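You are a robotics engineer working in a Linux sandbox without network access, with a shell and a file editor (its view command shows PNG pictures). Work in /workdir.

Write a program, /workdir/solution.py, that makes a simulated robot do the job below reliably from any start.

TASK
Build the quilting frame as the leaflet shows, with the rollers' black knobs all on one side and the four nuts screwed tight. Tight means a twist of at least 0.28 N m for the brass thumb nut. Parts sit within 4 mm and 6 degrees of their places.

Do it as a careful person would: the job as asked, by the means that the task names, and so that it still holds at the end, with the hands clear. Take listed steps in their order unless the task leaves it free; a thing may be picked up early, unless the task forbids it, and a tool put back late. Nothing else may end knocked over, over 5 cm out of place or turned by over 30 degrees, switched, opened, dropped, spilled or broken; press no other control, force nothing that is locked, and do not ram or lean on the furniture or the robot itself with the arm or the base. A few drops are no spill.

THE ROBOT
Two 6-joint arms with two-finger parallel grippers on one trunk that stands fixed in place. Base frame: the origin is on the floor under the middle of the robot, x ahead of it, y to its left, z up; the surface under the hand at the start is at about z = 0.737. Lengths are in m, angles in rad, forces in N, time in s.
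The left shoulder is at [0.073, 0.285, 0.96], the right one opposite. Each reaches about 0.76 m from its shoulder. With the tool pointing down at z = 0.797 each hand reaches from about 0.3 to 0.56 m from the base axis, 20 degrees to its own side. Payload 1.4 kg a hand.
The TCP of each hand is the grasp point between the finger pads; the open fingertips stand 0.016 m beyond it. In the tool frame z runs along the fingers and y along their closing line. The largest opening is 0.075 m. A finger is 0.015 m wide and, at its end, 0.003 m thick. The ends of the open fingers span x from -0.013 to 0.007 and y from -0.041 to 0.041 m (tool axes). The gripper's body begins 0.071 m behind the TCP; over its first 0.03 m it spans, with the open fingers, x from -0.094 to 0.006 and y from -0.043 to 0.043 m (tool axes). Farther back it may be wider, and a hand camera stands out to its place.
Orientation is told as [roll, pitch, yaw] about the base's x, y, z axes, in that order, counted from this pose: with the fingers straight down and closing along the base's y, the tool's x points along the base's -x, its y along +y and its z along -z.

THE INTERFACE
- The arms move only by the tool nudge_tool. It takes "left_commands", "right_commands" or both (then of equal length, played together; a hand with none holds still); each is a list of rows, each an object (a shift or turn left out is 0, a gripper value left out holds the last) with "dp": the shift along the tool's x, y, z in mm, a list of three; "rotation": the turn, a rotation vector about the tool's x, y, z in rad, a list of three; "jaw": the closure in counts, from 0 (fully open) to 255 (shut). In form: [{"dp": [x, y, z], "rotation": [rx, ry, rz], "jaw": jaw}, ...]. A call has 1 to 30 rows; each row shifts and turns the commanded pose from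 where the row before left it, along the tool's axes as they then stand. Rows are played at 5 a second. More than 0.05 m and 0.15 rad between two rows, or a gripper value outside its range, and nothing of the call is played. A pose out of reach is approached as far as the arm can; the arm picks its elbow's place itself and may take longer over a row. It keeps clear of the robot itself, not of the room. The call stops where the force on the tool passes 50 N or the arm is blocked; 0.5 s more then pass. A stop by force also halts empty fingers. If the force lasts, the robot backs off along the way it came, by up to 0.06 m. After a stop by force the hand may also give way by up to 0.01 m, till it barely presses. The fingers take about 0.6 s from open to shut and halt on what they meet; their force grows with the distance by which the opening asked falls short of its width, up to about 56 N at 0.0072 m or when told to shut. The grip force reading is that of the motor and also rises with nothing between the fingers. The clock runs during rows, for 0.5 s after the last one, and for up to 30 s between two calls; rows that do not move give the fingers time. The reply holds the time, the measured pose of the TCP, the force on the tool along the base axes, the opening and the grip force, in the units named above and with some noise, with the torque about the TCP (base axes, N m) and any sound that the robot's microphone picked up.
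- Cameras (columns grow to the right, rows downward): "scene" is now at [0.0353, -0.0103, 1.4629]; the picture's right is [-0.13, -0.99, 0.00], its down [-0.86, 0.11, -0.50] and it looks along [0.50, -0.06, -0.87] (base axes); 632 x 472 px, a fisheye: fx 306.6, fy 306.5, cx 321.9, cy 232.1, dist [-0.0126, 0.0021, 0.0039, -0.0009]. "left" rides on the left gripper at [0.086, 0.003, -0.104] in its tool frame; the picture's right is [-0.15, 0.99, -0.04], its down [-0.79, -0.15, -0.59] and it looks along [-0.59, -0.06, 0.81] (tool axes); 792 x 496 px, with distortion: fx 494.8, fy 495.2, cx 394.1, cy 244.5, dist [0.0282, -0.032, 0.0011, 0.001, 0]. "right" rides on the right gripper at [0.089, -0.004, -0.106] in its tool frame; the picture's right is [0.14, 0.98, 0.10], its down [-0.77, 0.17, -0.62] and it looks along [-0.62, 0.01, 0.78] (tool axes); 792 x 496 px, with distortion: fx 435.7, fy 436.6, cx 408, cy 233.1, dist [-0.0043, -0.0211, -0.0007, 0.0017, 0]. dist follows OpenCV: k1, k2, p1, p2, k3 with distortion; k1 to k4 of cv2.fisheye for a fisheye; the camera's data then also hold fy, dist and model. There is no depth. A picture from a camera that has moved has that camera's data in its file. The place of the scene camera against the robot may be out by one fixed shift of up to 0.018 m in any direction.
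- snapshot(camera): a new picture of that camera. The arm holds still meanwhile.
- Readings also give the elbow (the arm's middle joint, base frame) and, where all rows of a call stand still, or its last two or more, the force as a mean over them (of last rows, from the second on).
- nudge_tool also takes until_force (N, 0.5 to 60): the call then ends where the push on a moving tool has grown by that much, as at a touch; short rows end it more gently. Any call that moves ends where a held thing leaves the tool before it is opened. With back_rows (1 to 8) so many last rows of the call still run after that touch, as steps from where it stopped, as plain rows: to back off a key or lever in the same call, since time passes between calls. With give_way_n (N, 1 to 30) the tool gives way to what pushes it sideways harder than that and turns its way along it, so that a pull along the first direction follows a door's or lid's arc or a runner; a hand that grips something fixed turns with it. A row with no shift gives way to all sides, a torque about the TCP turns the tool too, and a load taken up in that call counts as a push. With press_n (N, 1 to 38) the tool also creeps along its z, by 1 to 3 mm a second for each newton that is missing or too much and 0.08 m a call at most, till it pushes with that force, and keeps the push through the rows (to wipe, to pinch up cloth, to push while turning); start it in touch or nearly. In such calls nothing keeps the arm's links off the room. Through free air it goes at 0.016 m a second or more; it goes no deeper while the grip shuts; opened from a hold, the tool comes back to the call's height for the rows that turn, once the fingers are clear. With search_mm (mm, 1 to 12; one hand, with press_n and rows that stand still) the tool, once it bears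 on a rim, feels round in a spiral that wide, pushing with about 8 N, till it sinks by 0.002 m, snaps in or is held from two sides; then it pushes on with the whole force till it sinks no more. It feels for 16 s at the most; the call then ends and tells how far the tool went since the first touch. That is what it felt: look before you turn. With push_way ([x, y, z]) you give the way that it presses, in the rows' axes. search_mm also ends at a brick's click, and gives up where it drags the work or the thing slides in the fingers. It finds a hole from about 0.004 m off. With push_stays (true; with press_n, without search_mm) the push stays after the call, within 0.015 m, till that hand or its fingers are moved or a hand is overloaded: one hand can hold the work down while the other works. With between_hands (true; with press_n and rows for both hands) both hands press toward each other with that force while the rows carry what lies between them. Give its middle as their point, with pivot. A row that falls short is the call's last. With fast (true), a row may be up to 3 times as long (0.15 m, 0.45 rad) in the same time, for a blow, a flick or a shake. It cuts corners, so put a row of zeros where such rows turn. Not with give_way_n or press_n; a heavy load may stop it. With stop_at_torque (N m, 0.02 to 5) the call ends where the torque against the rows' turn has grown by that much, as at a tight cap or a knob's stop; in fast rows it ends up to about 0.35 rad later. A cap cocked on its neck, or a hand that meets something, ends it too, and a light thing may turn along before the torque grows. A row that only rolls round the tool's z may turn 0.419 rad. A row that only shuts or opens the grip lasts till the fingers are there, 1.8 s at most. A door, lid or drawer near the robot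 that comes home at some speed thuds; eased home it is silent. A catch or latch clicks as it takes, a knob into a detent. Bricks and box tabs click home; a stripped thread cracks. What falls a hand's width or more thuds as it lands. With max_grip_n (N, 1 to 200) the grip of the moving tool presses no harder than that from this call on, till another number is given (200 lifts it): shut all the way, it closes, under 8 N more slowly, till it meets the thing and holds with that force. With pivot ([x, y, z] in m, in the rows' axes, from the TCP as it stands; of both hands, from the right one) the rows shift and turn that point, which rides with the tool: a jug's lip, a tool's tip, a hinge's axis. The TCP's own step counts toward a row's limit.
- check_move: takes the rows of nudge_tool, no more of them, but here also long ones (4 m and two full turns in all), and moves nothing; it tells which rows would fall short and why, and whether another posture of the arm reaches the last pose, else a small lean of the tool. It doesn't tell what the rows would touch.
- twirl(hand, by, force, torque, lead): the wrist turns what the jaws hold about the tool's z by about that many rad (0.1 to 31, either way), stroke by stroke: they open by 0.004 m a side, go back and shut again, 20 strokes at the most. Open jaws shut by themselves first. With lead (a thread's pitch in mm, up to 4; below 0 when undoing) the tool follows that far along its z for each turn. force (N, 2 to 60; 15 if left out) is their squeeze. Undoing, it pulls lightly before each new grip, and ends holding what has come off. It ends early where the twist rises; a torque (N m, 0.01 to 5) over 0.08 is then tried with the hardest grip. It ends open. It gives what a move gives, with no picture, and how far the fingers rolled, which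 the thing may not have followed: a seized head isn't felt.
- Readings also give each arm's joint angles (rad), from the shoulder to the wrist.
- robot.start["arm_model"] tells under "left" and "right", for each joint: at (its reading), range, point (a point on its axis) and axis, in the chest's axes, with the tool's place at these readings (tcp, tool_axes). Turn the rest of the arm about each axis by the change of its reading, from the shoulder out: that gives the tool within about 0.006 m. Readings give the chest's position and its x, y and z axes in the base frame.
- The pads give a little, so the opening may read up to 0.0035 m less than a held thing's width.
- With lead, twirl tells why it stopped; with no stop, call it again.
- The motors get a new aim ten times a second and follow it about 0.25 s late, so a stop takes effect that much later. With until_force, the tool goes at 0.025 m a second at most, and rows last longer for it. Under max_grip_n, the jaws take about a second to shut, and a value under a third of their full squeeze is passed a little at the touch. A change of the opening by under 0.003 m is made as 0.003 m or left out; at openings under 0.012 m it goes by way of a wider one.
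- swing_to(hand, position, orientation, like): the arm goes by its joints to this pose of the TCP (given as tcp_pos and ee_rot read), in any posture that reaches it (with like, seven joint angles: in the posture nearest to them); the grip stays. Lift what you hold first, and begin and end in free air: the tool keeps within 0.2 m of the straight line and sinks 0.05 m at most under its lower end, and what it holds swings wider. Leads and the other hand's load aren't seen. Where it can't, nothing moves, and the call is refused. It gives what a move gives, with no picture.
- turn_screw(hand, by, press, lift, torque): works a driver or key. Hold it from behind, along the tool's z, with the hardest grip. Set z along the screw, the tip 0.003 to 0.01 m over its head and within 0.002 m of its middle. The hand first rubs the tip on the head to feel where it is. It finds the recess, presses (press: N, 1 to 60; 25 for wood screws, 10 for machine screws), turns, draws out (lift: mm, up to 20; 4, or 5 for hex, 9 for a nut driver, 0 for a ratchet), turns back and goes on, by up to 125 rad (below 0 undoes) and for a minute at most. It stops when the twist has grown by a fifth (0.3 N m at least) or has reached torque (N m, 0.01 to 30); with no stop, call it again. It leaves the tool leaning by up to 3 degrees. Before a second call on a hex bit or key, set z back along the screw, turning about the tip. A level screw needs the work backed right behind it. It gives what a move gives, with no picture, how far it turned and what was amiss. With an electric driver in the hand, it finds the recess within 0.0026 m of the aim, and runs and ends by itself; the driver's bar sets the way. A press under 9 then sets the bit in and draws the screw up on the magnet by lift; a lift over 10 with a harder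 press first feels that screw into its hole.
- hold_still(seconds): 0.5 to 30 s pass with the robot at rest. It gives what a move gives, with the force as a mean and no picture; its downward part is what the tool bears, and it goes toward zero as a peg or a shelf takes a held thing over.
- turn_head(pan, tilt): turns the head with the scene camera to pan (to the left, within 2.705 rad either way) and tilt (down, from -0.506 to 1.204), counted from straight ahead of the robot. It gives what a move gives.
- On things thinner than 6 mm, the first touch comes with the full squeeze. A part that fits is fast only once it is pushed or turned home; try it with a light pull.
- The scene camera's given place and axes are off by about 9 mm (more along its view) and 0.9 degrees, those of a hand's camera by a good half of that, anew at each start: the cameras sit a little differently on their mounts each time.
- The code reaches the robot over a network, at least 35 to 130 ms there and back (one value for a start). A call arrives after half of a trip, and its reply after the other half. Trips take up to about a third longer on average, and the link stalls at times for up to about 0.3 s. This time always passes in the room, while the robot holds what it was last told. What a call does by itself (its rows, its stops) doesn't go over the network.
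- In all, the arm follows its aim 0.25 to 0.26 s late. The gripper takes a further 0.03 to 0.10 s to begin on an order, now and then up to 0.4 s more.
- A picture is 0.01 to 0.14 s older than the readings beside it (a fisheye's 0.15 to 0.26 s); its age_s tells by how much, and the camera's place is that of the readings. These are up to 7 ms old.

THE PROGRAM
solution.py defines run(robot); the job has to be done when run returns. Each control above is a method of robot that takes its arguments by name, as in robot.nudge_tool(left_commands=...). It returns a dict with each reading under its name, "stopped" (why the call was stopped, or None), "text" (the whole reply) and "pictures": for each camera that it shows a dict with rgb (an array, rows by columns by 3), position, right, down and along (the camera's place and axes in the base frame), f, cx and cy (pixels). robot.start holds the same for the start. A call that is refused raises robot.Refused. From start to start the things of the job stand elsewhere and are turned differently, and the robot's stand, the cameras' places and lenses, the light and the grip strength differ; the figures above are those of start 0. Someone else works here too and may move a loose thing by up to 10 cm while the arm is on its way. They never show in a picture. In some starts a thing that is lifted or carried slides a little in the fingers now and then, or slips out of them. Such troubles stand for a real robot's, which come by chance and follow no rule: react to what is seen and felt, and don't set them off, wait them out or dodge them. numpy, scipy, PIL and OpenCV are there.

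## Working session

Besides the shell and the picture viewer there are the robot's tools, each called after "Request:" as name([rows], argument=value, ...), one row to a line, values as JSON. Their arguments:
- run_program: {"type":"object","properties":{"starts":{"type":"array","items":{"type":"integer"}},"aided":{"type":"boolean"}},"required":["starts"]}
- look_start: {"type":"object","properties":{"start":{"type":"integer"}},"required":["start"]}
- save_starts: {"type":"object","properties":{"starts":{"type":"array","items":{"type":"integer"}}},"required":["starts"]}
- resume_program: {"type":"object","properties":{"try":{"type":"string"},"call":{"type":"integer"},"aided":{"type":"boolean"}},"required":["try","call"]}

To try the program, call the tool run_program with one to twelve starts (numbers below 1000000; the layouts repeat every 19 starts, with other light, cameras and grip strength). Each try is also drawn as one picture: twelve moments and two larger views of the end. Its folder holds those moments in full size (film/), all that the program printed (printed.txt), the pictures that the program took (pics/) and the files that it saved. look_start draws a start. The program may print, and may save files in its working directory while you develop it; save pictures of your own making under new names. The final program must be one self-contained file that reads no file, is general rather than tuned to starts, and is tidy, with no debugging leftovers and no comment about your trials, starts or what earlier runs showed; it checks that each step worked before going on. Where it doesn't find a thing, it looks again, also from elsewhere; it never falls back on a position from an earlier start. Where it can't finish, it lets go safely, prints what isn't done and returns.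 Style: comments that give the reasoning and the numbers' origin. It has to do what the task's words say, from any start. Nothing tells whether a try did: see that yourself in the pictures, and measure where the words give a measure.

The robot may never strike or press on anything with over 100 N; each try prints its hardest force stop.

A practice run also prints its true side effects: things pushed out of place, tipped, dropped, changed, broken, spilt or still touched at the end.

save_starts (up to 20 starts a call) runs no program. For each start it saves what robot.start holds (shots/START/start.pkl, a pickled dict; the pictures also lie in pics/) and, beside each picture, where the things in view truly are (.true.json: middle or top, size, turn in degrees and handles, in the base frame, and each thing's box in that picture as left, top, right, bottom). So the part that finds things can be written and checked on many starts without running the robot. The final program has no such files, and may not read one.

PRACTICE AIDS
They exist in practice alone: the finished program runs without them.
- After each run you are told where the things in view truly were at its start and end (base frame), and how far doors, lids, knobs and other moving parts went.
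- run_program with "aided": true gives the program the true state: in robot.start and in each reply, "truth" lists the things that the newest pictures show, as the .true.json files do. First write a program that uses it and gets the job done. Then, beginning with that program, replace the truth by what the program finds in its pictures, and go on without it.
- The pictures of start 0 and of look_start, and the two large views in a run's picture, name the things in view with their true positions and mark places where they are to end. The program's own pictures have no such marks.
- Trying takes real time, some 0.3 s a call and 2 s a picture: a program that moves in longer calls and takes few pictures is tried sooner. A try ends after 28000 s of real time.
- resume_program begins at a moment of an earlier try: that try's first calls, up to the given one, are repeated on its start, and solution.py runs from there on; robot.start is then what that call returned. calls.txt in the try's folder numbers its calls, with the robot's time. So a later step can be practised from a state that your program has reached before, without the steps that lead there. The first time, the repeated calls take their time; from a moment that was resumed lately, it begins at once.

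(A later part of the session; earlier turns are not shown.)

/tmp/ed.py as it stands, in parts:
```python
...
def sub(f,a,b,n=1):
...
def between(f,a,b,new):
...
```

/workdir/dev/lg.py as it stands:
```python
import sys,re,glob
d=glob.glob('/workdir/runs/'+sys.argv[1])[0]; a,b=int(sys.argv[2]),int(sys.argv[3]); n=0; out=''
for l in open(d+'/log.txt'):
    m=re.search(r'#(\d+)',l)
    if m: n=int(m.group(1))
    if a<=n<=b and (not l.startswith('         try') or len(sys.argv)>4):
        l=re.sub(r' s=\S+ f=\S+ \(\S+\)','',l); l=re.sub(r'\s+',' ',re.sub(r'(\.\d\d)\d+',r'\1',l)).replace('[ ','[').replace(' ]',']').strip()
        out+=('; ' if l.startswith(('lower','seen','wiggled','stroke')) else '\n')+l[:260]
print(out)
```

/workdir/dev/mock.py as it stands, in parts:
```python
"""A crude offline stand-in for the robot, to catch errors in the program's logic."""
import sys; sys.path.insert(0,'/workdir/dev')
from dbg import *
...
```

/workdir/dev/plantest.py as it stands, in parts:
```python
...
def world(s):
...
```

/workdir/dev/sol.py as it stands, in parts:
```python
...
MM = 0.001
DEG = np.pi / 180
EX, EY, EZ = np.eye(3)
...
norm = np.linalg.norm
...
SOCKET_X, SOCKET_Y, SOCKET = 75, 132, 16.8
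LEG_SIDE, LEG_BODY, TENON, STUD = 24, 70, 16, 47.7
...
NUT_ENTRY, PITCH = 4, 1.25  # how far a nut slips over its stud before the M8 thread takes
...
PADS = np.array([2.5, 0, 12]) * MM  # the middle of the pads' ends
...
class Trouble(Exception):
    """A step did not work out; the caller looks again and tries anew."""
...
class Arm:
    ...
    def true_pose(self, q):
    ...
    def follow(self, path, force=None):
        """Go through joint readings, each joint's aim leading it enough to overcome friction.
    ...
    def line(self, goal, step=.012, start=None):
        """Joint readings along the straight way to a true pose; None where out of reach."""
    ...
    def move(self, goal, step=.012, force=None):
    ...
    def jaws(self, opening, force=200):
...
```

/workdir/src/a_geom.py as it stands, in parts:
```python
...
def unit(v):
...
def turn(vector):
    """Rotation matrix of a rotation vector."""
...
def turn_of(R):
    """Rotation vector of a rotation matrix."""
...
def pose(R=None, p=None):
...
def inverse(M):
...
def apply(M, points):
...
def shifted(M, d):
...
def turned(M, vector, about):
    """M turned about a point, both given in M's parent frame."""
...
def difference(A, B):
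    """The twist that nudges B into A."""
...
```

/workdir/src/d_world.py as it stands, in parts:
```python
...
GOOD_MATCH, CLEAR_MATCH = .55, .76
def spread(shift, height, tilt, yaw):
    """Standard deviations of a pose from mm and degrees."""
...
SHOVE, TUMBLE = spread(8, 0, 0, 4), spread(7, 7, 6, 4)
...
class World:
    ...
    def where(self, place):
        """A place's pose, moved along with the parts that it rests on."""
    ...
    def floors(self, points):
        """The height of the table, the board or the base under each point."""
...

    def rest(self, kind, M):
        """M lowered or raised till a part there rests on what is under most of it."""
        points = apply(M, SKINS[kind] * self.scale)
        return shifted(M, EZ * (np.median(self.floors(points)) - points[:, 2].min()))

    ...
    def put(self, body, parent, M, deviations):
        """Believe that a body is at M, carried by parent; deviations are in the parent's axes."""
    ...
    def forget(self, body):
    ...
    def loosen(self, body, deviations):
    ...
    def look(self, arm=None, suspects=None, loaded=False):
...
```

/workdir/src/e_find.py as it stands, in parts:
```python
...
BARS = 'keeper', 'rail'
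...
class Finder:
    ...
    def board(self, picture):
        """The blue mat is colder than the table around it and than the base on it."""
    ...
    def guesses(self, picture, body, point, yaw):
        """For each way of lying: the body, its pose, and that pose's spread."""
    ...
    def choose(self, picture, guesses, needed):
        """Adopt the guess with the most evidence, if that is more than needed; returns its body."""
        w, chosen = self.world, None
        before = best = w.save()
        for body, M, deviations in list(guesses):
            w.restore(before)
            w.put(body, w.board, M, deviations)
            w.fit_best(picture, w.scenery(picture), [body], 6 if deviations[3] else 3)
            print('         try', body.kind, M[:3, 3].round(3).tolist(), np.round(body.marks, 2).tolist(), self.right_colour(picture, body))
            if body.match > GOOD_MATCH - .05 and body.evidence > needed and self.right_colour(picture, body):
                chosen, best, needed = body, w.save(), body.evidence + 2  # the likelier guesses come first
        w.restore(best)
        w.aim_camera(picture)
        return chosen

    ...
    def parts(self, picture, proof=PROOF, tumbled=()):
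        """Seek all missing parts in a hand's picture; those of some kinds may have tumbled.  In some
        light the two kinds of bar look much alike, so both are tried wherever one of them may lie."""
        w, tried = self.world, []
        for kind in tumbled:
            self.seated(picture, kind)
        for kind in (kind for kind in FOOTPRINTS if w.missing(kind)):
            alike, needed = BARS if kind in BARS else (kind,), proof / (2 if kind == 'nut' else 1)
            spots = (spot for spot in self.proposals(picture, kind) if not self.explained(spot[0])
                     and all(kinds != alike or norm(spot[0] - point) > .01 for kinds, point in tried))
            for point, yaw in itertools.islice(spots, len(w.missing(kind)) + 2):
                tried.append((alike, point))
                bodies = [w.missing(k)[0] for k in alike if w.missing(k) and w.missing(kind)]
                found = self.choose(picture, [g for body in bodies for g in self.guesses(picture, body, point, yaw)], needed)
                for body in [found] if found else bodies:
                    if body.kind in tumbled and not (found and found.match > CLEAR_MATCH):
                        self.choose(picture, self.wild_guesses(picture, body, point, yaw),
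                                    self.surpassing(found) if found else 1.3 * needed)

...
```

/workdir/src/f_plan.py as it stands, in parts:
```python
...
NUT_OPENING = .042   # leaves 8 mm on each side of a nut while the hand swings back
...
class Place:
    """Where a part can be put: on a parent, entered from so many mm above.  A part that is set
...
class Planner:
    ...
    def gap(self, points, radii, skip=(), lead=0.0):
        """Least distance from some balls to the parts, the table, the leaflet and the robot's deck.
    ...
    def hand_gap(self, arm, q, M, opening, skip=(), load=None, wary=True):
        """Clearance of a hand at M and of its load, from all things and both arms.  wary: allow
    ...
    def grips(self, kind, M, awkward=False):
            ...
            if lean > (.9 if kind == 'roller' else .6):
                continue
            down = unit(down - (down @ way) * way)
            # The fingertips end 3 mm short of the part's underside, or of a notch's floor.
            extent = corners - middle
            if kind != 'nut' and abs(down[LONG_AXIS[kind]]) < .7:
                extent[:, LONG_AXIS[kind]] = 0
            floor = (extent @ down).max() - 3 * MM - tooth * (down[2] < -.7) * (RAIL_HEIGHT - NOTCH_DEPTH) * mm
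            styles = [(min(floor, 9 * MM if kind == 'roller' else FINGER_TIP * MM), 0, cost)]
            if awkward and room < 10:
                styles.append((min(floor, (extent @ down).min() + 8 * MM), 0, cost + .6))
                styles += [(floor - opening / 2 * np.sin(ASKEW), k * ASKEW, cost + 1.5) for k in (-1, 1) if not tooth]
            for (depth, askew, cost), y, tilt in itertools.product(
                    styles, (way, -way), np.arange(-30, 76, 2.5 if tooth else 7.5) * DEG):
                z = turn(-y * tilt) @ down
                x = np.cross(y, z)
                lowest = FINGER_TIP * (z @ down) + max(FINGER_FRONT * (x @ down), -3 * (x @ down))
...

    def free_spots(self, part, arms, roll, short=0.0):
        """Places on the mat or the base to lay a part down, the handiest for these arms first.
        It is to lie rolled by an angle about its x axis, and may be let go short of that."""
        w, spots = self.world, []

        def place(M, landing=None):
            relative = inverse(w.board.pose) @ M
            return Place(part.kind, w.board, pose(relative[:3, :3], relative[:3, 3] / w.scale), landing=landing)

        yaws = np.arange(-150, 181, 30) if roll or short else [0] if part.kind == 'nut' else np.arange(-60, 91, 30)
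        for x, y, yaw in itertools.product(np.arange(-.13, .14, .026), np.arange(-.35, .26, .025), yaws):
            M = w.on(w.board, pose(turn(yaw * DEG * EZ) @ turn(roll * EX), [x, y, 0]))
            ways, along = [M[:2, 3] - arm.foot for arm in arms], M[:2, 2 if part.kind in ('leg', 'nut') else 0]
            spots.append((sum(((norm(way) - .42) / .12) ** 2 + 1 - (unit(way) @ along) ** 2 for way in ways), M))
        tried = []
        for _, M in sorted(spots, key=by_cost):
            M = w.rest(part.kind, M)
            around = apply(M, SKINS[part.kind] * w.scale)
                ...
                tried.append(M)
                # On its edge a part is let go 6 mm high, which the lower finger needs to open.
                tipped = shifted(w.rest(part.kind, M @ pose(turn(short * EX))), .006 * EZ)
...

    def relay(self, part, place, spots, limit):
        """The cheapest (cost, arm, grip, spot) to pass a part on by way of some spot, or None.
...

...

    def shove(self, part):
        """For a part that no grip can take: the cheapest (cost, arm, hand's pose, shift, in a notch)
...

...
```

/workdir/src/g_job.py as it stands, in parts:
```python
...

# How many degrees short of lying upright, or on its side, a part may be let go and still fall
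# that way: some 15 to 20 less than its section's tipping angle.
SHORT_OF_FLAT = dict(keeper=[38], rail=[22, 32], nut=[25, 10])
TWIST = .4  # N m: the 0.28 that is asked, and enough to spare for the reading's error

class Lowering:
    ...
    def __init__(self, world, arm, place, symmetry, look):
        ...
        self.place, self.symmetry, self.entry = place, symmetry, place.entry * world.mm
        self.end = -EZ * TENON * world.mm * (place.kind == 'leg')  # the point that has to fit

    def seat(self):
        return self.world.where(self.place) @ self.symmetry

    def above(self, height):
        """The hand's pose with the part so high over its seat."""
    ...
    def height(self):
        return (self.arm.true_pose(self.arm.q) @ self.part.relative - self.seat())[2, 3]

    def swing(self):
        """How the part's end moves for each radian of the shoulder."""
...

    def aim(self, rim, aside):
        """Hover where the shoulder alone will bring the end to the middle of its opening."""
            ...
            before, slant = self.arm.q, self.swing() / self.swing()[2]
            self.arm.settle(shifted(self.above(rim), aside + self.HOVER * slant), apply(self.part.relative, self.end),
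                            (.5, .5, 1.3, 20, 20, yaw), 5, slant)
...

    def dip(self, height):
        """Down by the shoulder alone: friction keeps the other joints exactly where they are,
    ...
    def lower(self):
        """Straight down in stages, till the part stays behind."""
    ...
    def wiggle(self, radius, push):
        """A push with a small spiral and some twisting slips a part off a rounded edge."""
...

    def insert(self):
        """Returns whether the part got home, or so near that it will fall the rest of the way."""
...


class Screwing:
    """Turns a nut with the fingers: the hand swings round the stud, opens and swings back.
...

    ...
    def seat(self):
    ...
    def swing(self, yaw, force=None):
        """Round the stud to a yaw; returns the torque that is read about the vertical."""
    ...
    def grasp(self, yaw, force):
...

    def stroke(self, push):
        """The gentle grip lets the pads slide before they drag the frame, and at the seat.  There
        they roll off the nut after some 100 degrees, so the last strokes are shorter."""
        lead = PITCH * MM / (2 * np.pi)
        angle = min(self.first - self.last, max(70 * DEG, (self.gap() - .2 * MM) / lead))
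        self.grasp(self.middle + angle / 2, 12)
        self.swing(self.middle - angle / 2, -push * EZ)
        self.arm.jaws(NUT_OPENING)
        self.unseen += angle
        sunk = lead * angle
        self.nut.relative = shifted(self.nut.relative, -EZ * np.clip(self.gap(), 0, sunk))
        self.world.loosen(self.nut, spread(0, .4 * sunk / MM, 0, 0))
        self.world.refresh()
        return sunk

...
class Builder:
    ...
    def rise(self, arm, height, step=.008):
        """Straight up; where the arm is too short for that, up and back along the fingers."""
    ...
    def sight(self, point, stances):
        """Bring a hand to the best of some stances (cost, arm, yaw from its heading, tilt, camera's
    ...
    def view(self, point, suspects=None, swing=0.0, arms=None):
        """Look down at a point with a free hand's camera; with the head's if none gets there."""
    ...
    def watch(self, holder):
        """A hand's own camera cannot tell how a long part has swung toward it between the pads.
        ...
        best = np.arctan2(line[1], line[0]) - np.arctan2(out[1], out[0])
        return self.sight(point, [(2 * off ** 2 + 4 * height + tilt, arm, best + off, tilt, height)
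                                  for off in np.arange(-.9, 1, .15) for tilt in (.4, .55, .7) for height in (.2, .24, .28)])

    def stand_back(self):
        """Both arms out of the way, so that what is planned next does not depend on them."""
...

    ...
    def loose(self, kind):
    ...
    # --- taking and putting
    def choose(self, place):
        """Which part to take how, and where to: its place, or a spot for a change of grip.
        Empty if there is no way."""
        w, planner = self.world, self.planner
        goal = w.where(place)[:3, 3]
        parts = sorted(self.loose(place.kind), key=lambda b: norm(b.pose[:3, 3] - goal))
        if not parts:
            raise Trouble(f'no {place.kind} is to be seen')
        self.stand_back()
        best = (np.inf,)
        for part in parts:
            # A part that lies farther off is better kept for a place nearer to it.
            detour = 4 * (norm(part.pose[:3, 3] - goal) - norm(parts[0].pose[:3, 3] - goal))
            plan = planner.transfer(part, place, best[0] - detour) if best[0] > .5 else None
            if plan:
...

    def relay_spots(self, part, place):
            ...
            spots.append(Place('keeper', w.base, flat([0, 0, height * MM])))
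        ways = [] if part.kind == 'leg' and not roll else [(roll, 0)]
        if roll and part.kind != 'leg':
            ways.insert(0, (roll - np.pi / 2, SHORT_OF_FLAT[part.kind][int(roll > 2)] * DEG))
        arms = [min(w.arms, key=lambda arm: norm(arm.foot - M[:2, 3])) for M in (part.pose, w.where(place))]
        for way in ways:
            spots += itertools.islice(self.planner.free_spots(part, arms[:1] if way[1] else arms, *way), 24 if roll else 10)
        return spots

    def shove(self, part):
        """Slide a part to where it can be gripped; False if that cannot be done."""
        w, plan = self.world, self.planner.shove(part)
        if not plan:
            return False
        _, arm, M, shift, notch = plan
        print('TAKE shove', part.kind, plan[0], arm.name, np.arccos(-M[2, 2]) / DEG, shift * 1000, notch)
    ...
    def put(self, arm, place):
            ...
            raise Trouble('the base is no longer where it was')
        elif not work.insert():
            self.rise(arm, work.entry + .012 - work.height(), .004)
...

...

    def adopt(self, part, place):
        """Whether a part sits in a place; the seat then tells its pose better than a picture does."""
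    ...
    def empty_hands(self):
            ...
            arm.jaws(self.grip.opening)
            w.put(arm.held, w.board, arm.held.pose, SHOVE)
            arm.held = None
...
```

```bash
cd /workdir && python dev/calls.py 033_start194 44 56 right | cut -c1-120; python dev/calls.py 033_start191 30 39 right | cut -c1-120;  python dev/lg.py 033_start199 485 600 | cut -c1-160 | head -44; python dev/lg.py 033_start201 445 465 | cut -c1-200 | head
```

```text
44 nudge 12  [ 708.4 -104.1  830.7] dq [78, 154, -32, -115, 14, 14] F [-1, -1, 4] w49.0  
45 snapshot
46 nudge 8  [705.8 -97.9 787.8] dq [0, 0, 0, 0, 0, 0] F [-17, -7, 3] w49.0  
47 nudge 3  [702.1 -98.9 785.4] dq [4, -2, 2, 19, 9, -11] F [-12, -5, 1] w49.0  
48 snapshot
49 nudge 3  [702.7 -99.7 778.9] dq [0, 0, 0, 0, 0, 0] F [16, 6, -3] w49.0  
50 nudge 3  [707.  -99.5 782.4] dq [-1, 14, -34, 5, -4, -5] F [-14, -4, 3] w49.0  
51 nudge 3  [ 706.2 -100.1  776.6] dq [0, 17, -20, 13, 4, 10] F [-19, -5, 2] w49.0  
52 nudge 3  [ 708.2 -102.8  779.4] dq [-4, 13, -35, 22, 3, -17] F [-18, -6, 3] w49.0  
53 nudge 3  [707.2 -96.5 782.8] dq [5, 3, -21, 16, -12, 14] F [-15, -5, 4] w49.0  
54 nudge 9  [694.  -98.9 809.6] dq [6, -167, 226, -51, 9, 7] F [22, 7, -3] w49.0  
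55 nudge 30  [ 360.9 -503.3  970.8] dq [-918, -899, 726, 809, -135, -152] F [9, -4, 2] w49.0  
56 nudge 12  [ 251.2 -495.3  988.4] dq [-215, -178, 176, 185, -36, -42] F [8, -6, 2] w49.0  
30 nudge 6  [ 722.6 -262.7  788.7] dq [0, 0, 0, 0, 0, 0] F [-20, -2, 3] w36.0  
31 nudge 2  [ 714.7 -266.1  778.1] dq [-4, -4, 31, 3, 2, 1] F [13, 0, -5] w36.0  
32 nudge 4  [ 720.6 -268.3  786.3] dq [-5, 2, -23, -2, -2, -5] F [-9, 0, 2] w36.0  
33 snapshot
34 nudge 3  [ 721.6 -264.3  774.5] dq [0, 0, 0, 0, 0, 0] F [5, 0, 2] w36.0  
35 nudge 4  [ 719.8 -262.5  771.1] dq [2, 0, 14, -8, -4, 2] F [-20, -2, 2] w36.0  
36 nudge 2  [ 721.4 -263.9  775.2] dq [-2, -2, -10, 8, 2, -9] F [-15, -1, 0] w36.0  
37 nudge 3  [ 721.6 -267.8  773.9] dq [-5, 2, 0, -3, 3, 9] F [-17, -1, 2] w36.0  
38 nudge 4  [ 722.8 -262.6  775.7] dq [7, 1, -7, 2, -1, -5] F [-21, -2, 3] w36.0  
39 nudge 9  [ 725.2 -263.2  813.8] dq [-2, -50, -46, 85, 0, 0] F [5, 1, -5] w36.0  

look #489 right cam 3.3mm 0.78deg kee12:0.10/63
Trying again, as a keeper is no longer where it was.
look #492 scene cam 1.0mm 0.10deg leg4:0.62/24
look #493 scene cam 0.7mm 0.05deg leg4:0.62/25
look #496 right cam 4.1mm 0.58deg
TAKE keeper 10 right False 22.50 0.01
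look #501 right cam 2.8mm 0.34deg
look #503 right cam 0.5mm 0.05deg
look #509 right cam 1.0mm 0.12deg kee12:0.85/12
look #511 right cam 3.1mm 0.56deg rol9:0.62/17 kee12:0.83/7; lower 3.8 2.7; lower -3.0 -4.2
look #518 right cam 0.7mm 0.37deg bas1:0.61/83 leg3:0.47/7 kee12:0.01/61
#519 nudge_tool: None heard: thud
look #521 right cam 2.4mm 0.56deg kee12:0.01/116
Trying again, as a keeper is not where it was expected.
look #524 scene cam 0.7mm 0.04deg
look #525 scene cam 0.4mm 0.03deg
look #527 right cam 0.8mm 0.17deg rol9:0.65/37
look #531 right cam 0.2mm 0.09deg rol9:0.64/33
Trying again, as there is no way to get a keeper to its place.
look #534 scene cam 0.3mm 0.02deg kee12:0.80/35[-0.9 -0.3 1.5][-0.1 0.4 -0.1]
TAKE keeper 10 right False 37.50 0.01
look #537 right cam 2.5mm 0.37deg leg2:0.00/15 leg5:0.58/11 kee12:0.86/54[-0.6 -0.1 0.9][0.5 0.7 -0.]
look #540 right cam 0.6mm 0.25deg
look #546 right cam 0.5mm 0.11deg kee12:0.87/38
look #548 right cam 1.3mm 0.09deg kee12:0.87/37; lower 6.5 7.0; lower -2.0 0.3; lower -3.0 0.2
look #555 right cam 1.0mm 0.07deg kee12:0.87/52[1.4 -0.1 0.1][0. 0. -0.1]
TAKE keeper 10 right True 30.00 0.01
look #560 right cam 1.3mm 0.20deg
look #562 right cam 0.4mm 0.13deg
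look #568 right cam 0.9mm 0.05deg kee12:0.87/65
look #570 right cam 1.9mm 0.18deg kee12:0.82/68
look #572 right cam 1.8mm 0.13deg kee12:0.86/70
look #576 right cam 1.3mm 0.11deg kee12:0.86/66
look #578 right cam 1.1mm 0.15deg kee12:0.86/68
dip 18.4; wiggled 4.9; lower -3.0 -0.3
look #583 right cam 0.7mm 0.22deg rol8:0.51/8 kee12:0.59/37; seen 0.0
look #587 right cam 0.4mm 0.04deg
sits [-0. 0.3 0.4 -0.1 3.7 0.] 0.77
TAKE nut 11 left True 30.00 0.02
look #593 left cam 0.7mm 0.27deg
look #595 left cam 0.3mm 0.09deg boa0:0.60/35

look #446 left cam 0.5mm 0.14deg rai7:0.57/17 rol8:0.24/7 kee11:0.87/39
dip 18.4; lower 9.4 4.3; lower -3.0 -0.4
look #450 left cam 0.1mm 0.11deg leg3:0.62/18 leg5:0.51/23 kee11:0.86/17; seen 0.2
look #454 left cam 0.4mm 0.03deg leg3:0.52/18 leg5:0.60/15 rol8:0.44/12 kee11:0.51/30[-0.6 0.7 0.7][-0.1 0.1 -0.]
look #457 left cam 1.1mm 0.16deg rol8:0.63/46 kee11:0.49/36
Trying again, as a keeper is not where it was expected.
look #460 scene cam 0.2mm 0.02deg leg2:0.38/25 leg3:0.62/19 leg4:0.53/11
look #461 scene cam 0.1mm 0.02deg leg2:0.38/25 leg3:0.60/19 leg4:0.53/11
look #463 right cam 0.5mm 0.31deg
```

```bash
cd /workdir && D=runs/033_start199/dbg; E=runs/033_start201/dbg; python dev/mont.py pics/a.png 3 .66 $D/0511.jpg $D/0518.jpg $D/0521.jpg $D/0531.jpg $E/0454.jpg $E/0457.jpg; python dev/calls.py 033_start199 511 521 right | cut -c1-120
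```

```text
511 snapshot
512 nudge 4  [ 454.6 -145.2  780.9] dq [0, 0, 0, 0, 0, 0] F [-1, -1, 4] w10.5  
513 nudge 3  [ 454.7 -145.9  773.9] dq [-2, 17, 0, -17, -2, 2] F [-1, -1, 4] w10.5  
514 nudge 2  [ 455.2 -146.8  773.6] dq [-2, 0, -2, 0, 2, -2] F [-3, 1, 0] w10.5  
515 nudge 1 [186] [ 454.3 -144.3  776.5] dq [2, 0, 0, 5, -19, 2] F [-1, 0, -1] w20.3  
516 nudge 7  [ 455.9 -169.7  795.5] dq [-59, -23, -40, 143, -2, -101] F [0, 1, -4] w20.5  
517 nudge 6  [ 456.  -169.2  832.8] dq [3, -76, -19, 94, 2, 0] F [-1, 0, -5] w20.5  
518 snapshot
519 nudge 19  [ 289.3 -288.8  999.8] dq [0, 0, 0, 0, 0, 0] F [6, 0, 3] w20.5  
520 nudge 1 [0] [ 289.2 -289.3  999.9] dq [-3, 0, 0, 2, 0, 0] F [5, 0, 4] w75.0  
521 snapshot
```

View /workdir/pics/a.png

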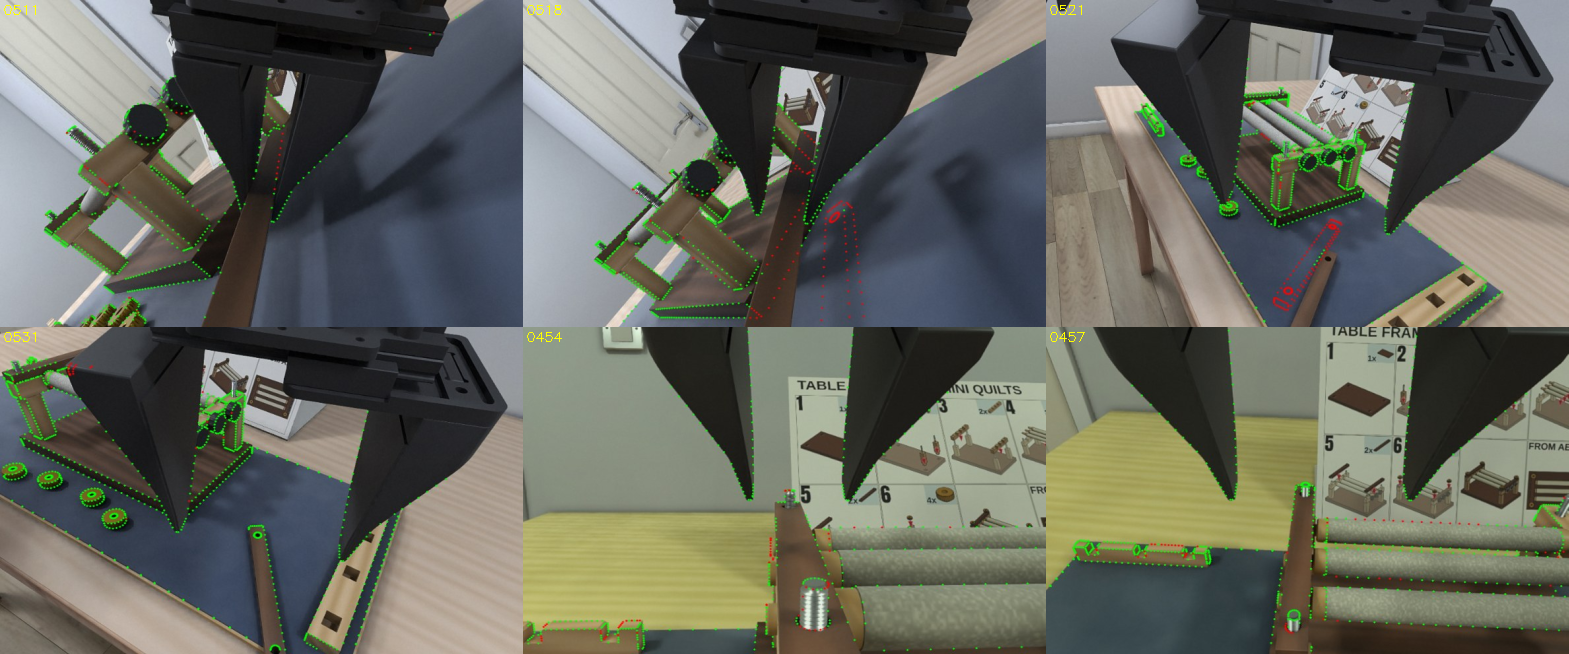

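```bash
cd /workdir && cat > /tmp/e3.py <<'EOF'
import sys; sys.path.insert(0,'/workdir/dev')
from ed import *
# --- carrier
sub('d_world.py','''    def rest(self, kind, M):''','''    def carrier(self, M):
        """The base or the board, whichever a loose part at M moves with."""
        return self.base if self.floors([M[:3, 3]])[0] > self.board.pose[2, 3] + .01 else self.board

    def rest(self, kind, M):''')
sub('e_find.py','w.put(body, w.board, M, deviations)','w.put(body, w.carrier(M), M, deviations)')
sub('e_find.py','''                found = self.choose(picture, [g for body in bodies for g in self.guesses(picture, body, point, yaw)], needed)
''','''                guesses = [guess for body in bodies for guess in self.guesses(picture, body, point, yaw)
                           if body.kind in tumbled or guess[1][2, 2] > -.5]  # a rail on its teeth looks like a keeper
                found = self.choose(picture, guesses, needed)
''')
# --- grips and spots
sub('f_plan.py','''            styles = [(min(floor, 9''','''            floor = min(floor, apply(M, middle)[2] - self.world.floors(apply(M, [middle]))[0] - 2.5 * MM)
            styles = [(min(floor, 9''')
between('f_plan.py','    def free_spots','        for x, y, yaw in itertools.product(np.arange(-.13','''    def free_spots(self, part, arms, roll, lean):
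        """Places on the mat or the base to lay a part down, the handiest for these arms first.  It
        is to lie rolled by an angle about its x axis, but may be let go at a lean from there."""
        w, spots = self.world, []

        def place(M, landing=None):
            relative = inverse(w.carrier(M).pose) @ M
            return Place(part.kind, w.carrier(M), pose(relative[:3, :3], relative[:3, 3] / w.scale), landing=landing)

        yaws = np.arange(-150, 181, 30) if roll or lean.any() else [0] if part.kind == 'nut' else np.arange(-60, 91, 30)
''')
between('f_plan.py','                # On its edge a part is let go 6 mm high','    def relay(','''                # A part that is nearly flat is let go 6 mm high, which the lower finger needs to open.
                # A steep one is set on its edge, or it would stay on the pad; that takes a shallow grip.
                tipped = shifted(w.rest(part.kind, M @ pose(turn(lean))), (.006 if norm(lean) < .7 else .001) * EZ)
                yield place(tipped, place(M)) if lean.any() else place(M)

''')
between('g_job.py','# How many degrees short of lying','TWIST =','''# How many degrees short of lying upright, or on its side, a part may be let go and still fall
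# that way: some 12 to 20 less than its section's tipping angle.
SHORT_OF_FLAT = dict(keeper=[46], rail=[22, 32], nut=[45, 10])
''')
between('g_job.py',"        ways = [] if part.kind == 'leg' and not roll",'    def shove(','''        arms = [min(w.arms, key=lambda arm: norm(arm.foot - M[:2, 3])) for M in (part.pose, w.where(place))]
        ways = [] if part.kind == 'leg' and not roll else [(arms, roll, 0 * EX)]
        if roll and part.kind != 'leg':
            ways.insert(0, (arms[:1], roll - np.pi / 2, SHORT_OF_FLAT[part.kind][int(roll > 2)] * DEG * EX))
        if part.parent in w.arms and ways:  # if it has swung between the pads, it can go down end first
            ways += [([part.parent], roll, k * turn_of(self.grip.relative @ part.relative)) for k in (1, -1)]
        for way in ways:
            spots += itertools.islice(self.planner.free_spots(part, *way), 24 if roll else 10)
        return spots

''')
# --- lowering
between('g_job.py',"        self.end = -EZ * TENON","    def seat(self):",'''        self.end = -EZ * TENON * world.mm * (place.kind == 'leg')  # the point that has to fit
        self.holes = np.outer([-1, 1], EX) * SOCKET_X * world.mm * (place.kind in BARS and place.entry > 0)
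        self.rim, self.first_held = self.entry, self.part.relative

''')
sub('g_job.py','''        return (self.arm.true_pose(self.arm.q) @ self.part.relative - self.seat())[2, 3]
''','''        """Over the seat; of a bar at the higher hole, as one hole may take and the other miss."""
        M = self.arm.true_pose(self.arm.q) @ self.part.relative
        return (apply(M, self.holes) - apply(self.seat(), self.holes))[:, 2].max()
''')
between('g_job.py','    def insert(self):','class Screwing','''    def insert(self, attempts):
        """Returns whether the part got home, or so near that it will fall the rest of the way."""
        home = np.clip(self.entry / 4, .002, .005) + .002 * self.holes.any()
        for attempt in attempts:
            if self.rim < self.entry:  # it is in, but binds
                self.wiggle(.004, 4)
            else:
                # A picture can be a millimetre out, so later tries go round the aim.
                aside = turn(2.4 * attempt * EZ)[:, 0] * (attempt > 1) * (.5 + attempt / 10) * MM
                self.arm.move(self.above(self.rim + self.HOVER + MM), .004, 0 * EZ if attempt else None)
                self.aim(aside)
                self.dip(self.rim - .005)
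                if self.height() > max(self.rim - .004, home):
                    self.wiggle(.004, 3)
            if self.height() < min(self.rim, self.entry - .003):
                self.lower()
            self.look(loaded=True)
            print('      seen', round(self.height() * 1000, 1))
            if self.height() < home:
                return True
            self.rim = self.height() if self.height() < self.entry - .004 else max(self.height(), self.entry)
            self.world.loosen(self.world.base, spread(.5, 0, 0, .2))
            if norm(difference(self.part.relative, self.first_held)[3:]) > 12 * DEG:
                break  # it has swung between the pads so far that the hand's way must be planned anew
        return False


''')
sub('g_job.py','def aim(self, rim, aside):','def aim(self, aside):')
sub('g_job.py','shifted(self.above(rim), aside','shifted(self.above(self.rim), aside')
between('g_job.py',"        return self.sight(point, [(2 * off ** 2",'    def stand_back','''        level = point[2] - self.world.board.pose[2, 3]
        return self.sight(point, [(2 * off ** 2 + 4 * height + tilt, arm, best + off, tilt, level + height)
                                  for off in np.arange(-.9, 1, .15) for tilt in (.4, .55, .7) for height in (.15, .19, .23)])

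''')
between('g_job.py',"        elif not work.insert():",'    def adopt(','''        elif not work.insert([0]):
            if part.kind in BARS:  # a bar hides both studs from its hand's camera
                self.watcher = self.watch(arm)
            if not work.insert(range(1, 9)):
                self.rise(arm, work.entry + .012 + np.ptp(apply(part.pose, work.holes)[:, 2]) - work.height(), .004)
                raise Trouble(f'a {part.kind} does not go in')
        self.let_go(arm, place)
        self.check_put(arm, part, place, symmetry)

    def let_go(self, arm, place):
        w, part = self.world, arm.held
        arm.follow([arm.q], 0 * EZ)  # takes the load off
        arm.jaws(self.grip.opening)
        arm.held = None
        w.put(part, place.parent, part.pose, TUMBLE)
        w.loosen(w.base, spread(1, 0, 0, .4))
        if place.landing is not place:
            # Out from under the part.  Should it come along on the lower pad, it is tipped off while low.
            arm.move(shifted(arm.pose, -.025 * arm.pose[:3, 2]), .005)
            arm.jaws(self.grip.opening + .006)
            M = arm.true_pose(arm.q)
            M = turned(M, .5 * np.cross(M[:3, 1], unit(M[:3, 1] * [1, 1, 0])), apply(M, PADS))
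            if arm.line(M) and self.planner.hand_gap(arm, arm.q, M, arm.opening, (part,)) > 0:
                arm.move(M)
        self.rise(arm, .035)

    def check_put(self, arm, part, place, symmetry):
        """See whether a part has stayed where it was put; if that is in doubt, also from elsewhere."""
        w, suspects = self.world, {self.world.base: SHOVE, part: TUMBLE}
        deviations = spread(.6, 1.5, .7, 2 * (part.kind == 'leg')) if place.entry else spread(2, .5, 0, 2)
        # What was felt to go home can hardly be elsewhere, even if it shows poorly, dark on dark.
        for second, least in enumerate((GOOD_MATCH, .35 if place.entry else GOOD_MATCH - .05)):
            w.put(part, place.parent, w.where(place.landing) @ symmetry, deviations)
            if second:
                self.view(part.pose[:3, 3], suspects, swing=.4)
            else:
                w.look(arm, suspects)
            there = part.match > least or second and part.seen < 8
            if there and (not place.entry or self.adopt(part, place)):
                return
        if not there:
            w.forget(part)
        raise Trouble(f'a {part.kind} does not sit right' if there else f'a {part.kind} is not where it was put')

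''')
# --- choose: what lies on the base goes first
sub('g_job.py','''            detour = 4 * (norm(part.pose[:3, 3] - goal) - norm(parts[0].pose[:3, 3] - goal))
''','''            detour = 4 * (norm(part.pose[:3, 3] - goal) - norm(parts[0].pose[:3, 3] - goal))
''')
between('g_job.py','    def choose(self, place):','        best = (np.inf,)','''    def choose(self, place):
        """Which part to take how, and where to: its place, or a spot for a change of grip.  Empty if
        there is no way.  What lies on the base goes first, before the frame is built over it."""
        parts = self.loose(place.kind)
        if not parts:
            raise Trouble(f'no {place.kind} is to be seen')
        self.stand_back()
        urgent = [part for part in parts if part.parent is self.world.base]
        return self.cheapest(urgent, place) or self.cheapest([part for part in parts if part not in urgent], place)

    def cheapest(self, parts, place):
        planner, goal = self.planner, self.world.where(place)[:3, 3]
        parts = sorted(parts, key=lambda b: norm(b.pose[:3, 3] - goal))
''')
# --- strokes
between('g_job.py','    def stroke(self, push):','        self.unseen += angle','''    def stroke(self, push):
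        """The gentle grip lets the pads slide before they drag the frame, and at the seat.  There
        they roll off the nut after 70 degrees or more, so the last millimetre's strokes are shorter."""
        lead = PITCH * MM / (2 * np.pi)
        angle = min(self.first - self.last, 60 * DEG + max(0, self.gap() - .9 * MM) / lead)
        self.grasp(self.middle + angle / 2, 12)
        try:
            self.swing(self.middle - angle / 2, -push * EZ)
        finally:
            if self.arm.opening < .015 and self.gap() < .002:  # they did roll off, so it is at its seat
                self.world.put(self.nut, self.world.base, self.seat(), spread(.35, .15, .05, 0))
        self.arm.jaws(NUT_OPENING)
''')
sub('g_job.py',"            w.put(arm.held, w.board, arm.held.pose, SHOVE)","            w.put(arm.held, w.carrier(arm.held.pose), arm.held.pose, TUMBLE)")
EOF
python /tmp/e3.py && dev/build.sh && grep -n "confirm(" src/g_job.py; sed -n 1,200p dev/mock.py | head -60
```

```text
376:    def confirm(self, part, seek):
630:            self.confirm(nut, spread(0, 4, 0, 0))
"""A crude offline stand-in for the robot, to catch errors in the program's logic."""
import sys; sys.path.insert(0,'/workdir/dev')
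from dbg import *
import dbg, plantest
RGB={MAT:(70,92,120),TABLE:(190,185,180),DARK:(104,92,80),LIGHT:(165,152,125),BRASS:(150,135,70),STEEL:(170,190,215),CLOTH:(175,195,200),BLACK:(45,50,60),HOLE:(30,28,25),FINGER:(48,55,60),UNKNOWN:(80,80,90)}
RGB=np.array([RGB[i] for i in range(11)],float)
class Mock:
    class Refused(Exception): pass
    def __init__(s,n,drop=()):
        s.w,T,st=plantest.world(n); w=s.w; s.start=st; s.cams=st['pictures']; s.t=0; s.drop=list(drop); s.lifts=0
        for k in ('rail','keeper'):
            for b,t in zip(w.known(k),[t for t in T if NAMES[t['name']]==k]):
                if t['tilt']>45: w.put(b,w.board,w.rest(k,b.pose@pose(turn(np.pi/2*EX))),np.zeros(6))
        s.q={a:a.zero.copy() for a in w.arms}; s.aim={a:a.home.copy() for a in w.arms}; s.open={a:.075 for a in w.arms}; s.mom={a:0 for a in w.arms}
        s.places=frame_places(w.base); s.on={}; s.grab={a:None for a in w.arms}; s.rays={}
    def reply(s,**k):
        r=dict(stopped=None,text='t:',t=s.t,**k)
        for a in s.w.arms:
            M=a.chain(s.q[a])[0]; n=a.name+'_'
            r.update({n+'tcp_pos':M[:3,3],n+'ee_rot':Rotation.from_matrix(M[:3,:3]@DOWN).as_euler('xyz'),n+'contact_force':[0,0,0],n+'moment':[0,0,s.mom[a]],n+'grip_width':s.open[a],n+'grip_force':40*bool(s.grab[a]),n+'joint angles':np.insert(s.q[a],2,0)})
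        return r
    def go(s,a):
        w=s.w; t=a.solve(s.aim[a]); assert t is not None; y0=yaw_of(a.pose)
        lo,hi=(a.lead_terms(s.q[a],k*np.ones(6))@LEADS.ravel() for k in(1,-1))
        q=np.clip(s.q[a],t-lo,t-hi); a.play=np.clip(a.play+(q-a.q)/BACKLASH,-1,1); s.q[a]=a.q=q; w.refresh(); b=s.grab[a]
        if b in s.on:
            d=(y0-yaw_of(a.pose)+np.pi)%(2*np.pi)-np.pi; seat=(LEG_BODY+RAIL_HEIGHT+KEEPER_HEIGHT+NUT_HEIGHT/2)*MM
            if b.relative[2,3]>seat: b.relative=shifted(b.relative,-EZ*d*PITCH*MM/2/np.pi)
            else: s.on[b]=min(s.on[b]+d,s.force/100+.05); s.mom[a]=s.on[b]
        elif b and s.lifts in s.drop and b.pose[2,3]>w.board.pose[2,3]+.09:
            s.drop.remove(s.lifts); s.grab[a]=None; s.open[a]=0; R=turn(EZ*w.rng.uniform(0,6))@turn(ATTITUDES[b.kind][w.rng.integers(len(ATTITUDES[b.kind]))][0])
            w.put(b,w.board,w.rest(b.kind,pose(R,apply(w.base.pose,[0,0,.02]))),np.zeros(6)); print('! dropped',b.kind,b.pose[2,2])
    def jaw(s,a,o):
        w=s.w; b=s.grab[a]; s.t+=1
        if b and o>s.open[a]:
            s.grab[a]=None; s.mom[a]=0
            if b not in s.on:
                p=min((p for p in s.places if p.kind==b.kind),key=lambda p:norm((w.where(p)-b.pose)[:3,3]))
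                if norm((w.where(p)-b.pose)[:3,3])<.007:
                    M=min((w.where(p)@S for S in symmetries(b.kind)),key=lambda M:norm(difference(M,b.pose))); print('   mock: set',difference(b.pose,M)*1000)
                    w.put(b,w.base,M,np.zeros(6))
                    if b.kind=='nut': s.on[b]=0
                else:
                    up=b.pose[:3,:3]@max([*np.eye(3),*-np.eye(3)],key=lambda e:(b.pose[2,:3]@e)/abs(b.bounds[1]@e))
                    M=turned(b.pose,unit(np.cross(up,EZ))*np.arccos(min(1,up[2])),b.pose[:3,3]) if b.kind not in('leg','roller') else b.pose
                    w.put(b,w.board,M if M[2,3]>w.base.pose[2,3]+.06 else w.rest(b.kind,M),np.zeros(6))
        elif not b and o<s.open[a]:
            hit=lambda b:np.min([[cast([b],apply(a.pose,[x*MM,k*s.open[a]/2,z*MM]),[-k*a.pose[:3,1]])[0][0] for x in(-2,2,6) for z in(8,15)] for k in(1,-1)],1)
            for b in sorted(w.known()[2:],key=lambda b:hit(b).sum()):
                d=hit(b)
                if d.sum()<s.open[a]-o:
                    s.grab[a]=b; o=s.open[a]-d.sum()-.001
                    if b not in s.on: w.put(b,a,shifted(b.pose,a.pose[:3,1]*(d[0]-d[1])/2),np.zeros(6)); s.lifts+=1
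                    break
        elif b: return
        s.open[a]=o
    def nudge_tool(s,left_commands=None,right_commands=None,max_grip_n=None,**k):
        if max_grip_n: s.force=min(max_grip_n,56)
        for a,rows in zip(s.w.arms,(left_commands,right_commands)):
            assert rows is None or 0<len(rows)<=30
```

```bash
cd /workdir && cat src/b_pic.py
```

```text
# ------------------------------------------------------------------------------------------
# Pictures
# ------------------------------------------------------------------------------------------
NEAR = .25  # m; the depth up to which a hand camera tells edges a millimetre apart
TONE_WEIGHT = np.array([1.0, 0.3])  # lightness counts less than warmth, as shadows change it


def tones_of(rgb):
    logs = np.log(rgb + 8)
    return np.stack([logs[..., 0] - logs[..., 2], logs[..., 1]], -1)


def lookup(image, pixels):
    return cv2.remap(image, pixels.astype(np.float32), None, cv2.INTER_LINEAR,
                     borderMode=cv2.BORDER_REPLICATE)


class Picture:
    def __init__(self, data, arm=None):
        axes = np.array([data['right'], data['down'], data['along']]).T
        self.read = pose(Rotation.from_matrix(axes).as_matrix(), data['position'])
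        self.pose, self.arm = self.read, arm
        self.focal = np.array([data['f'], data.get('fy', data['f'])])
        self.centre = np.array([data['cx'], data['cy']])
        self.fisheye = data.get('model') == 'fisheye'
        self.dist = np.array(data.get('dist', np.zeros(5)), float)
        self.rgb = np.asarray(data['rgb'], np.float32)
        self.tones = tones_of(self.rgb)
        self.size = np.array(self.rgb.shape[1::-1])
        self.blurs = {}

    def blurred(self, sigma):
        if sigma not in self.blurs:
            self.blurs[sigma] = cv2.GaussianBlur(self.tones, (0, 0), sigma)
        return self.blurs[sigma]

    def project(self, points):
        P = (np.asarray(points) - self.pose[:3, 3]) @ self.pose[:3, :3]
        z, k = np.maximum(P[..., 2], 1e-3), self.dist
        x, y = P[..., 0] / z, P[..., 1] / z
        if self.fisheye:
            r = np.hypot(x, y) + 1e-9
            t = np.arctan(r) ** 2
            gain = np.sqrt(t) * (1 + t * (k[0] + t * (k[1] + t * (k[2] + t * k[3])))) / r
            u, v = x * gain, y * gain
        else:
            t = np.minimum(x * x + y * y, 1.6)  # the polynomial folds back outside the picture
            gain = 1 + t * (k[0] + t * (k[1] + t * k[4]))
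            u = x * gain + 2 * k[2] * x * y + k[3] * (t + 2 * x * x)
            v = y * gain + 2 * k[3] * x * y + k[2] * (t + 2 * y * y)
        return np.stack([u, v], -1) * self.focal + self.centre

    def rays(self, pixels):
        """Directions through pixels, scaled to a depth of 1."""
        K = np.array([[self.focal[0], 0, self.centre[0]], [0, self.focal[1], self.centre[1]], EZ])
        undistort = cv2.fisheye.undistortPoints if self.fisheye else cv2.undistortPoints
        xy = undistort(np.array(pixels, float).reshape(-1, 1, 2), K, self.dist).reshape(-1, 2)
        return np.c_[xy, np.ones(len(xy))] @ self.pose[:3, :3].T

    def colours(self, pixels):
        """In the terms of COLOURS."""
        r, g, b = np.moveaxis(np.log(lookup(cv2.blur(self.rgb, (1, 1) if self.fisheye else (3, 3)), pixels) + 4), -1, 0)
        return np.stack([r - g, g - b, g], -1)

    def inside(self, pixels, margin=5):
        return ((pixels > margin) & (pixels < self.size - 1 - margin)).all(-1)


class Edges:
    """The edge points of some bodies that a picture should show, and the tone step at each."""

    def __init__(self, picture, bodies, wanted):
        eye = picture.pose[:3, 3]
        samples = [b.samples(eye, 5 / picture.focal[0]) for b in wanted]
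        points, tangents, insets, owner = (np.concatenate(column) for column in zip(*samples))
        owner += np.repeat([100 * bodies.index(b) for b in wanted], [len(s[0]) for s in samples])
        pixels = picture.project(points)
        along = picture.project(points + 1e-4 * tangents) - pixels
        depth = (points - eye) @ picture.pose[:3, 2]
        length = norm(along, axis=1) + 1e-12
        normals = np.c_[-along[:, 1], along[:, 0]] / length[:, None]
        k = np.flatnonzero((depth > .03) & picture.inside(pixels)
                           & (length * depth / picture.focal[0] > .25e-4))
        self.step, self.unlike = np.zeros((0, 2)), np.zeros(0, bool)
        if len(k):
            # Two rays on each side tell what meets there, and that no second edge is so near
            # that the two would blur into one.
            near, far = (.6, 1.8) if picture.fisheye else (1, 3.2)
            probes = np.vstack([pixels[k] + d * normals[k] for d in (-far, -near, near, far)])
            hit, who, material, normal = (a.reshape(4, len(k), *a.shape[1:])
                                          for a in cast(bodies, eye, picture.rays(probes)))
            same = material[:3] == material[1:]
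            alike = same & (((normal[:3] * normal[1:]).sum(2) > .6) | (material[:3] == FINGER))
            # Close by, a side that is seen nearly edge on does not spoil the outline beside it.
            alike |= same & ~same[1] & (depth[k] < NEAR)
            good = (((who[1:3] == owner[k]) & (abs(hit[1:3] - depth[k]) < .008)).any(0)
                    & (hit[1:3] > depth[k] - .008).all(0) & (material != UNKNOWN).all(0)
                    & alike[0] & ~alike[1] & alike[2])
            tone = TONES[material]
            tone[..., 1] += SIDE_SHADE * (normal[..., 2].clip(0) - 1) * (material < HOLE)
            material[material == TABLE] = LIGHT  # the table may well be of the same pale wood
            self.step, self.unlike = (tone[3] - tone[0])[good], (material[0] != material[3])[good]
            k = k[good]
        self.points, self.normals = (points + insets)[k], normals[k]
        self.pixels = picture.project(self.points)
        self.body = owner[k] // 100
        # How surely each should show; a crease within one material is often lit alike on both sides.
        self.strength = np.clip((self.step ** 2) @ TONE_WEIGHT / .15, .15, np.where(self.unlike, 1, .3))
        self.slope = np.stack([(picture.project(self.points + 1e-5 * e) - self.pixels) / 1e-5
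                               for e in np.eye(3)], -1)  # pixels per metre

    def candidates(self, picture, reach):
        """The four likeliest picture edges along each normal: offsets (px) and weights."""
        s = np.arange(-reach - 3, reach + 3.01, .5)
        along = np.c_[self.normals[:, 1], -self.normals[:, 0]][:, None]
        line = self.pixels[:, None] + s[:, None] * self.normals[:, None]
        profile = sum(lookup(picture.rgb, line + d * along) for d in (-1.5, -.5, .5, 1.5)) / 4
        slope = 2 * norm(gaussian_filter1d(profile, 1.8, axis=1, order=1), axis=2)
        smooth = gaussian_filter1d(profile, 1.5, axis=1)
        before, here, after = slope[:, 4:-6], slope[:, 5:-5], slope[:, 6:-4]
        peak = (here > before) & (here >= after)
        offset = s[5:-5] + peak * .25 * (before - after) / np.minimum(before - 2 * here + after, -1e-6)
        contrast = np.clip((here / (smooth[:, 5:-5].mean(2) + 30) - .025) / .1, 0, 1)
        # Where two clearly different materials meet, the step must also go the right way,
        # unless glare has bleached one of them.
        tones = tones_of(smooth)
        size = (self.step ** 2) @ TONE_WEIGHT
        agree = ((tones[:, 10:] - tones[:, :-10]) * (self.step * TONE_WEIGHT)[:, None]).sum(2)
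        agree = np.clip(1.8 * agree / np.maximum(size, 1e-3)[:, None], 0, 1)
        trust = (np.clip(size / .25, 0, 1) * self.unlike * (smooth.max((1, 2)) < 240))[:, None]
        weight = peak * contrast * (1 - trust + trust * agree)
        best = np.argsort(-weight, axis=1)[:, :4]
        return np.take_along_axis(offset, best, 1), np.take_along_axis(weight, best, 1)

    def search(self, picture, motion, rng, signed, tries=500):
        """Cross-entropy search for the unit-normal state change that fits best, from coarse
        to fine; motion gives each point's pixel shift for each state.  Unless signed, any step
        counts, as the hand's shadow can turn the expected one round."""
        k = rng.permutation(len(motion))[:260]
        pixels, normals, step = self.pixels[k], self.normals[k], self.step[k]
        U, S, V = np.linalg.svd(motion[k].reshape(2 * len(k), -1), full_matrices=False)
        n = int(np.clip((S / np.sqrt(len(k)) > .5).sum(), 2, 8))
        shifts = (U[:, :n] * S[:n]).T
        want = step * TONE_WEIGHT / np.maximum((step ** 2) @ TONE_WEIGHT, .15)[:, None]
        mean, spread = np.zeros(n), 1.5 * np.eye(n)
        widest = min(S[0] / np.sqrt(len(k)), 4 if picture.fisheye else 10 if signed else 5)
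        sizes = [s for s in (10, 7, 5, 3.5, 2.5, 1.8, 1.3) if s <= max(widest, 2.5)]
        for size in sizes[:1] + sizes:
            trial = rng.multivariate_normal(mean, spread, tries)
            trial[0] = mean
            at = pixels + (trial @ shifts).reshape(tries, -1, 2)
            image = picture.blurred(.6 * size)
            found = lookup(image, at + size * normals) - lookup(image, at - size * normals)
            if signed:
                score = np.clip((found * want).sum(2), -.3, .8)
            else:
                score = np.minimum(abs(found) @ np.float32([3, 2]), .8)
            score = score.mean(1) - .002 * (trial ** 2).sum(1)
            best = trial[np.argsort(-score)[:24]]
            mean, spread = best.mean(0), .75 * np.cov(best.T) + .25 * spread
        return mean @ V[:n]


def nearest_edges(offsets, weights, expected, sigma):
    """Soft choice among candidates: the offset, and the belief that it is the edge at all."""
    p = weights * np.exp(-.5 * ((offsets - expected[:, None]) / np.reshape(sigma, (-1, 1))) ** 2)
    total = p.sum(1)
    return (p * offsets).sum(1) / (total + 1e-12), total / (total + .12)
```

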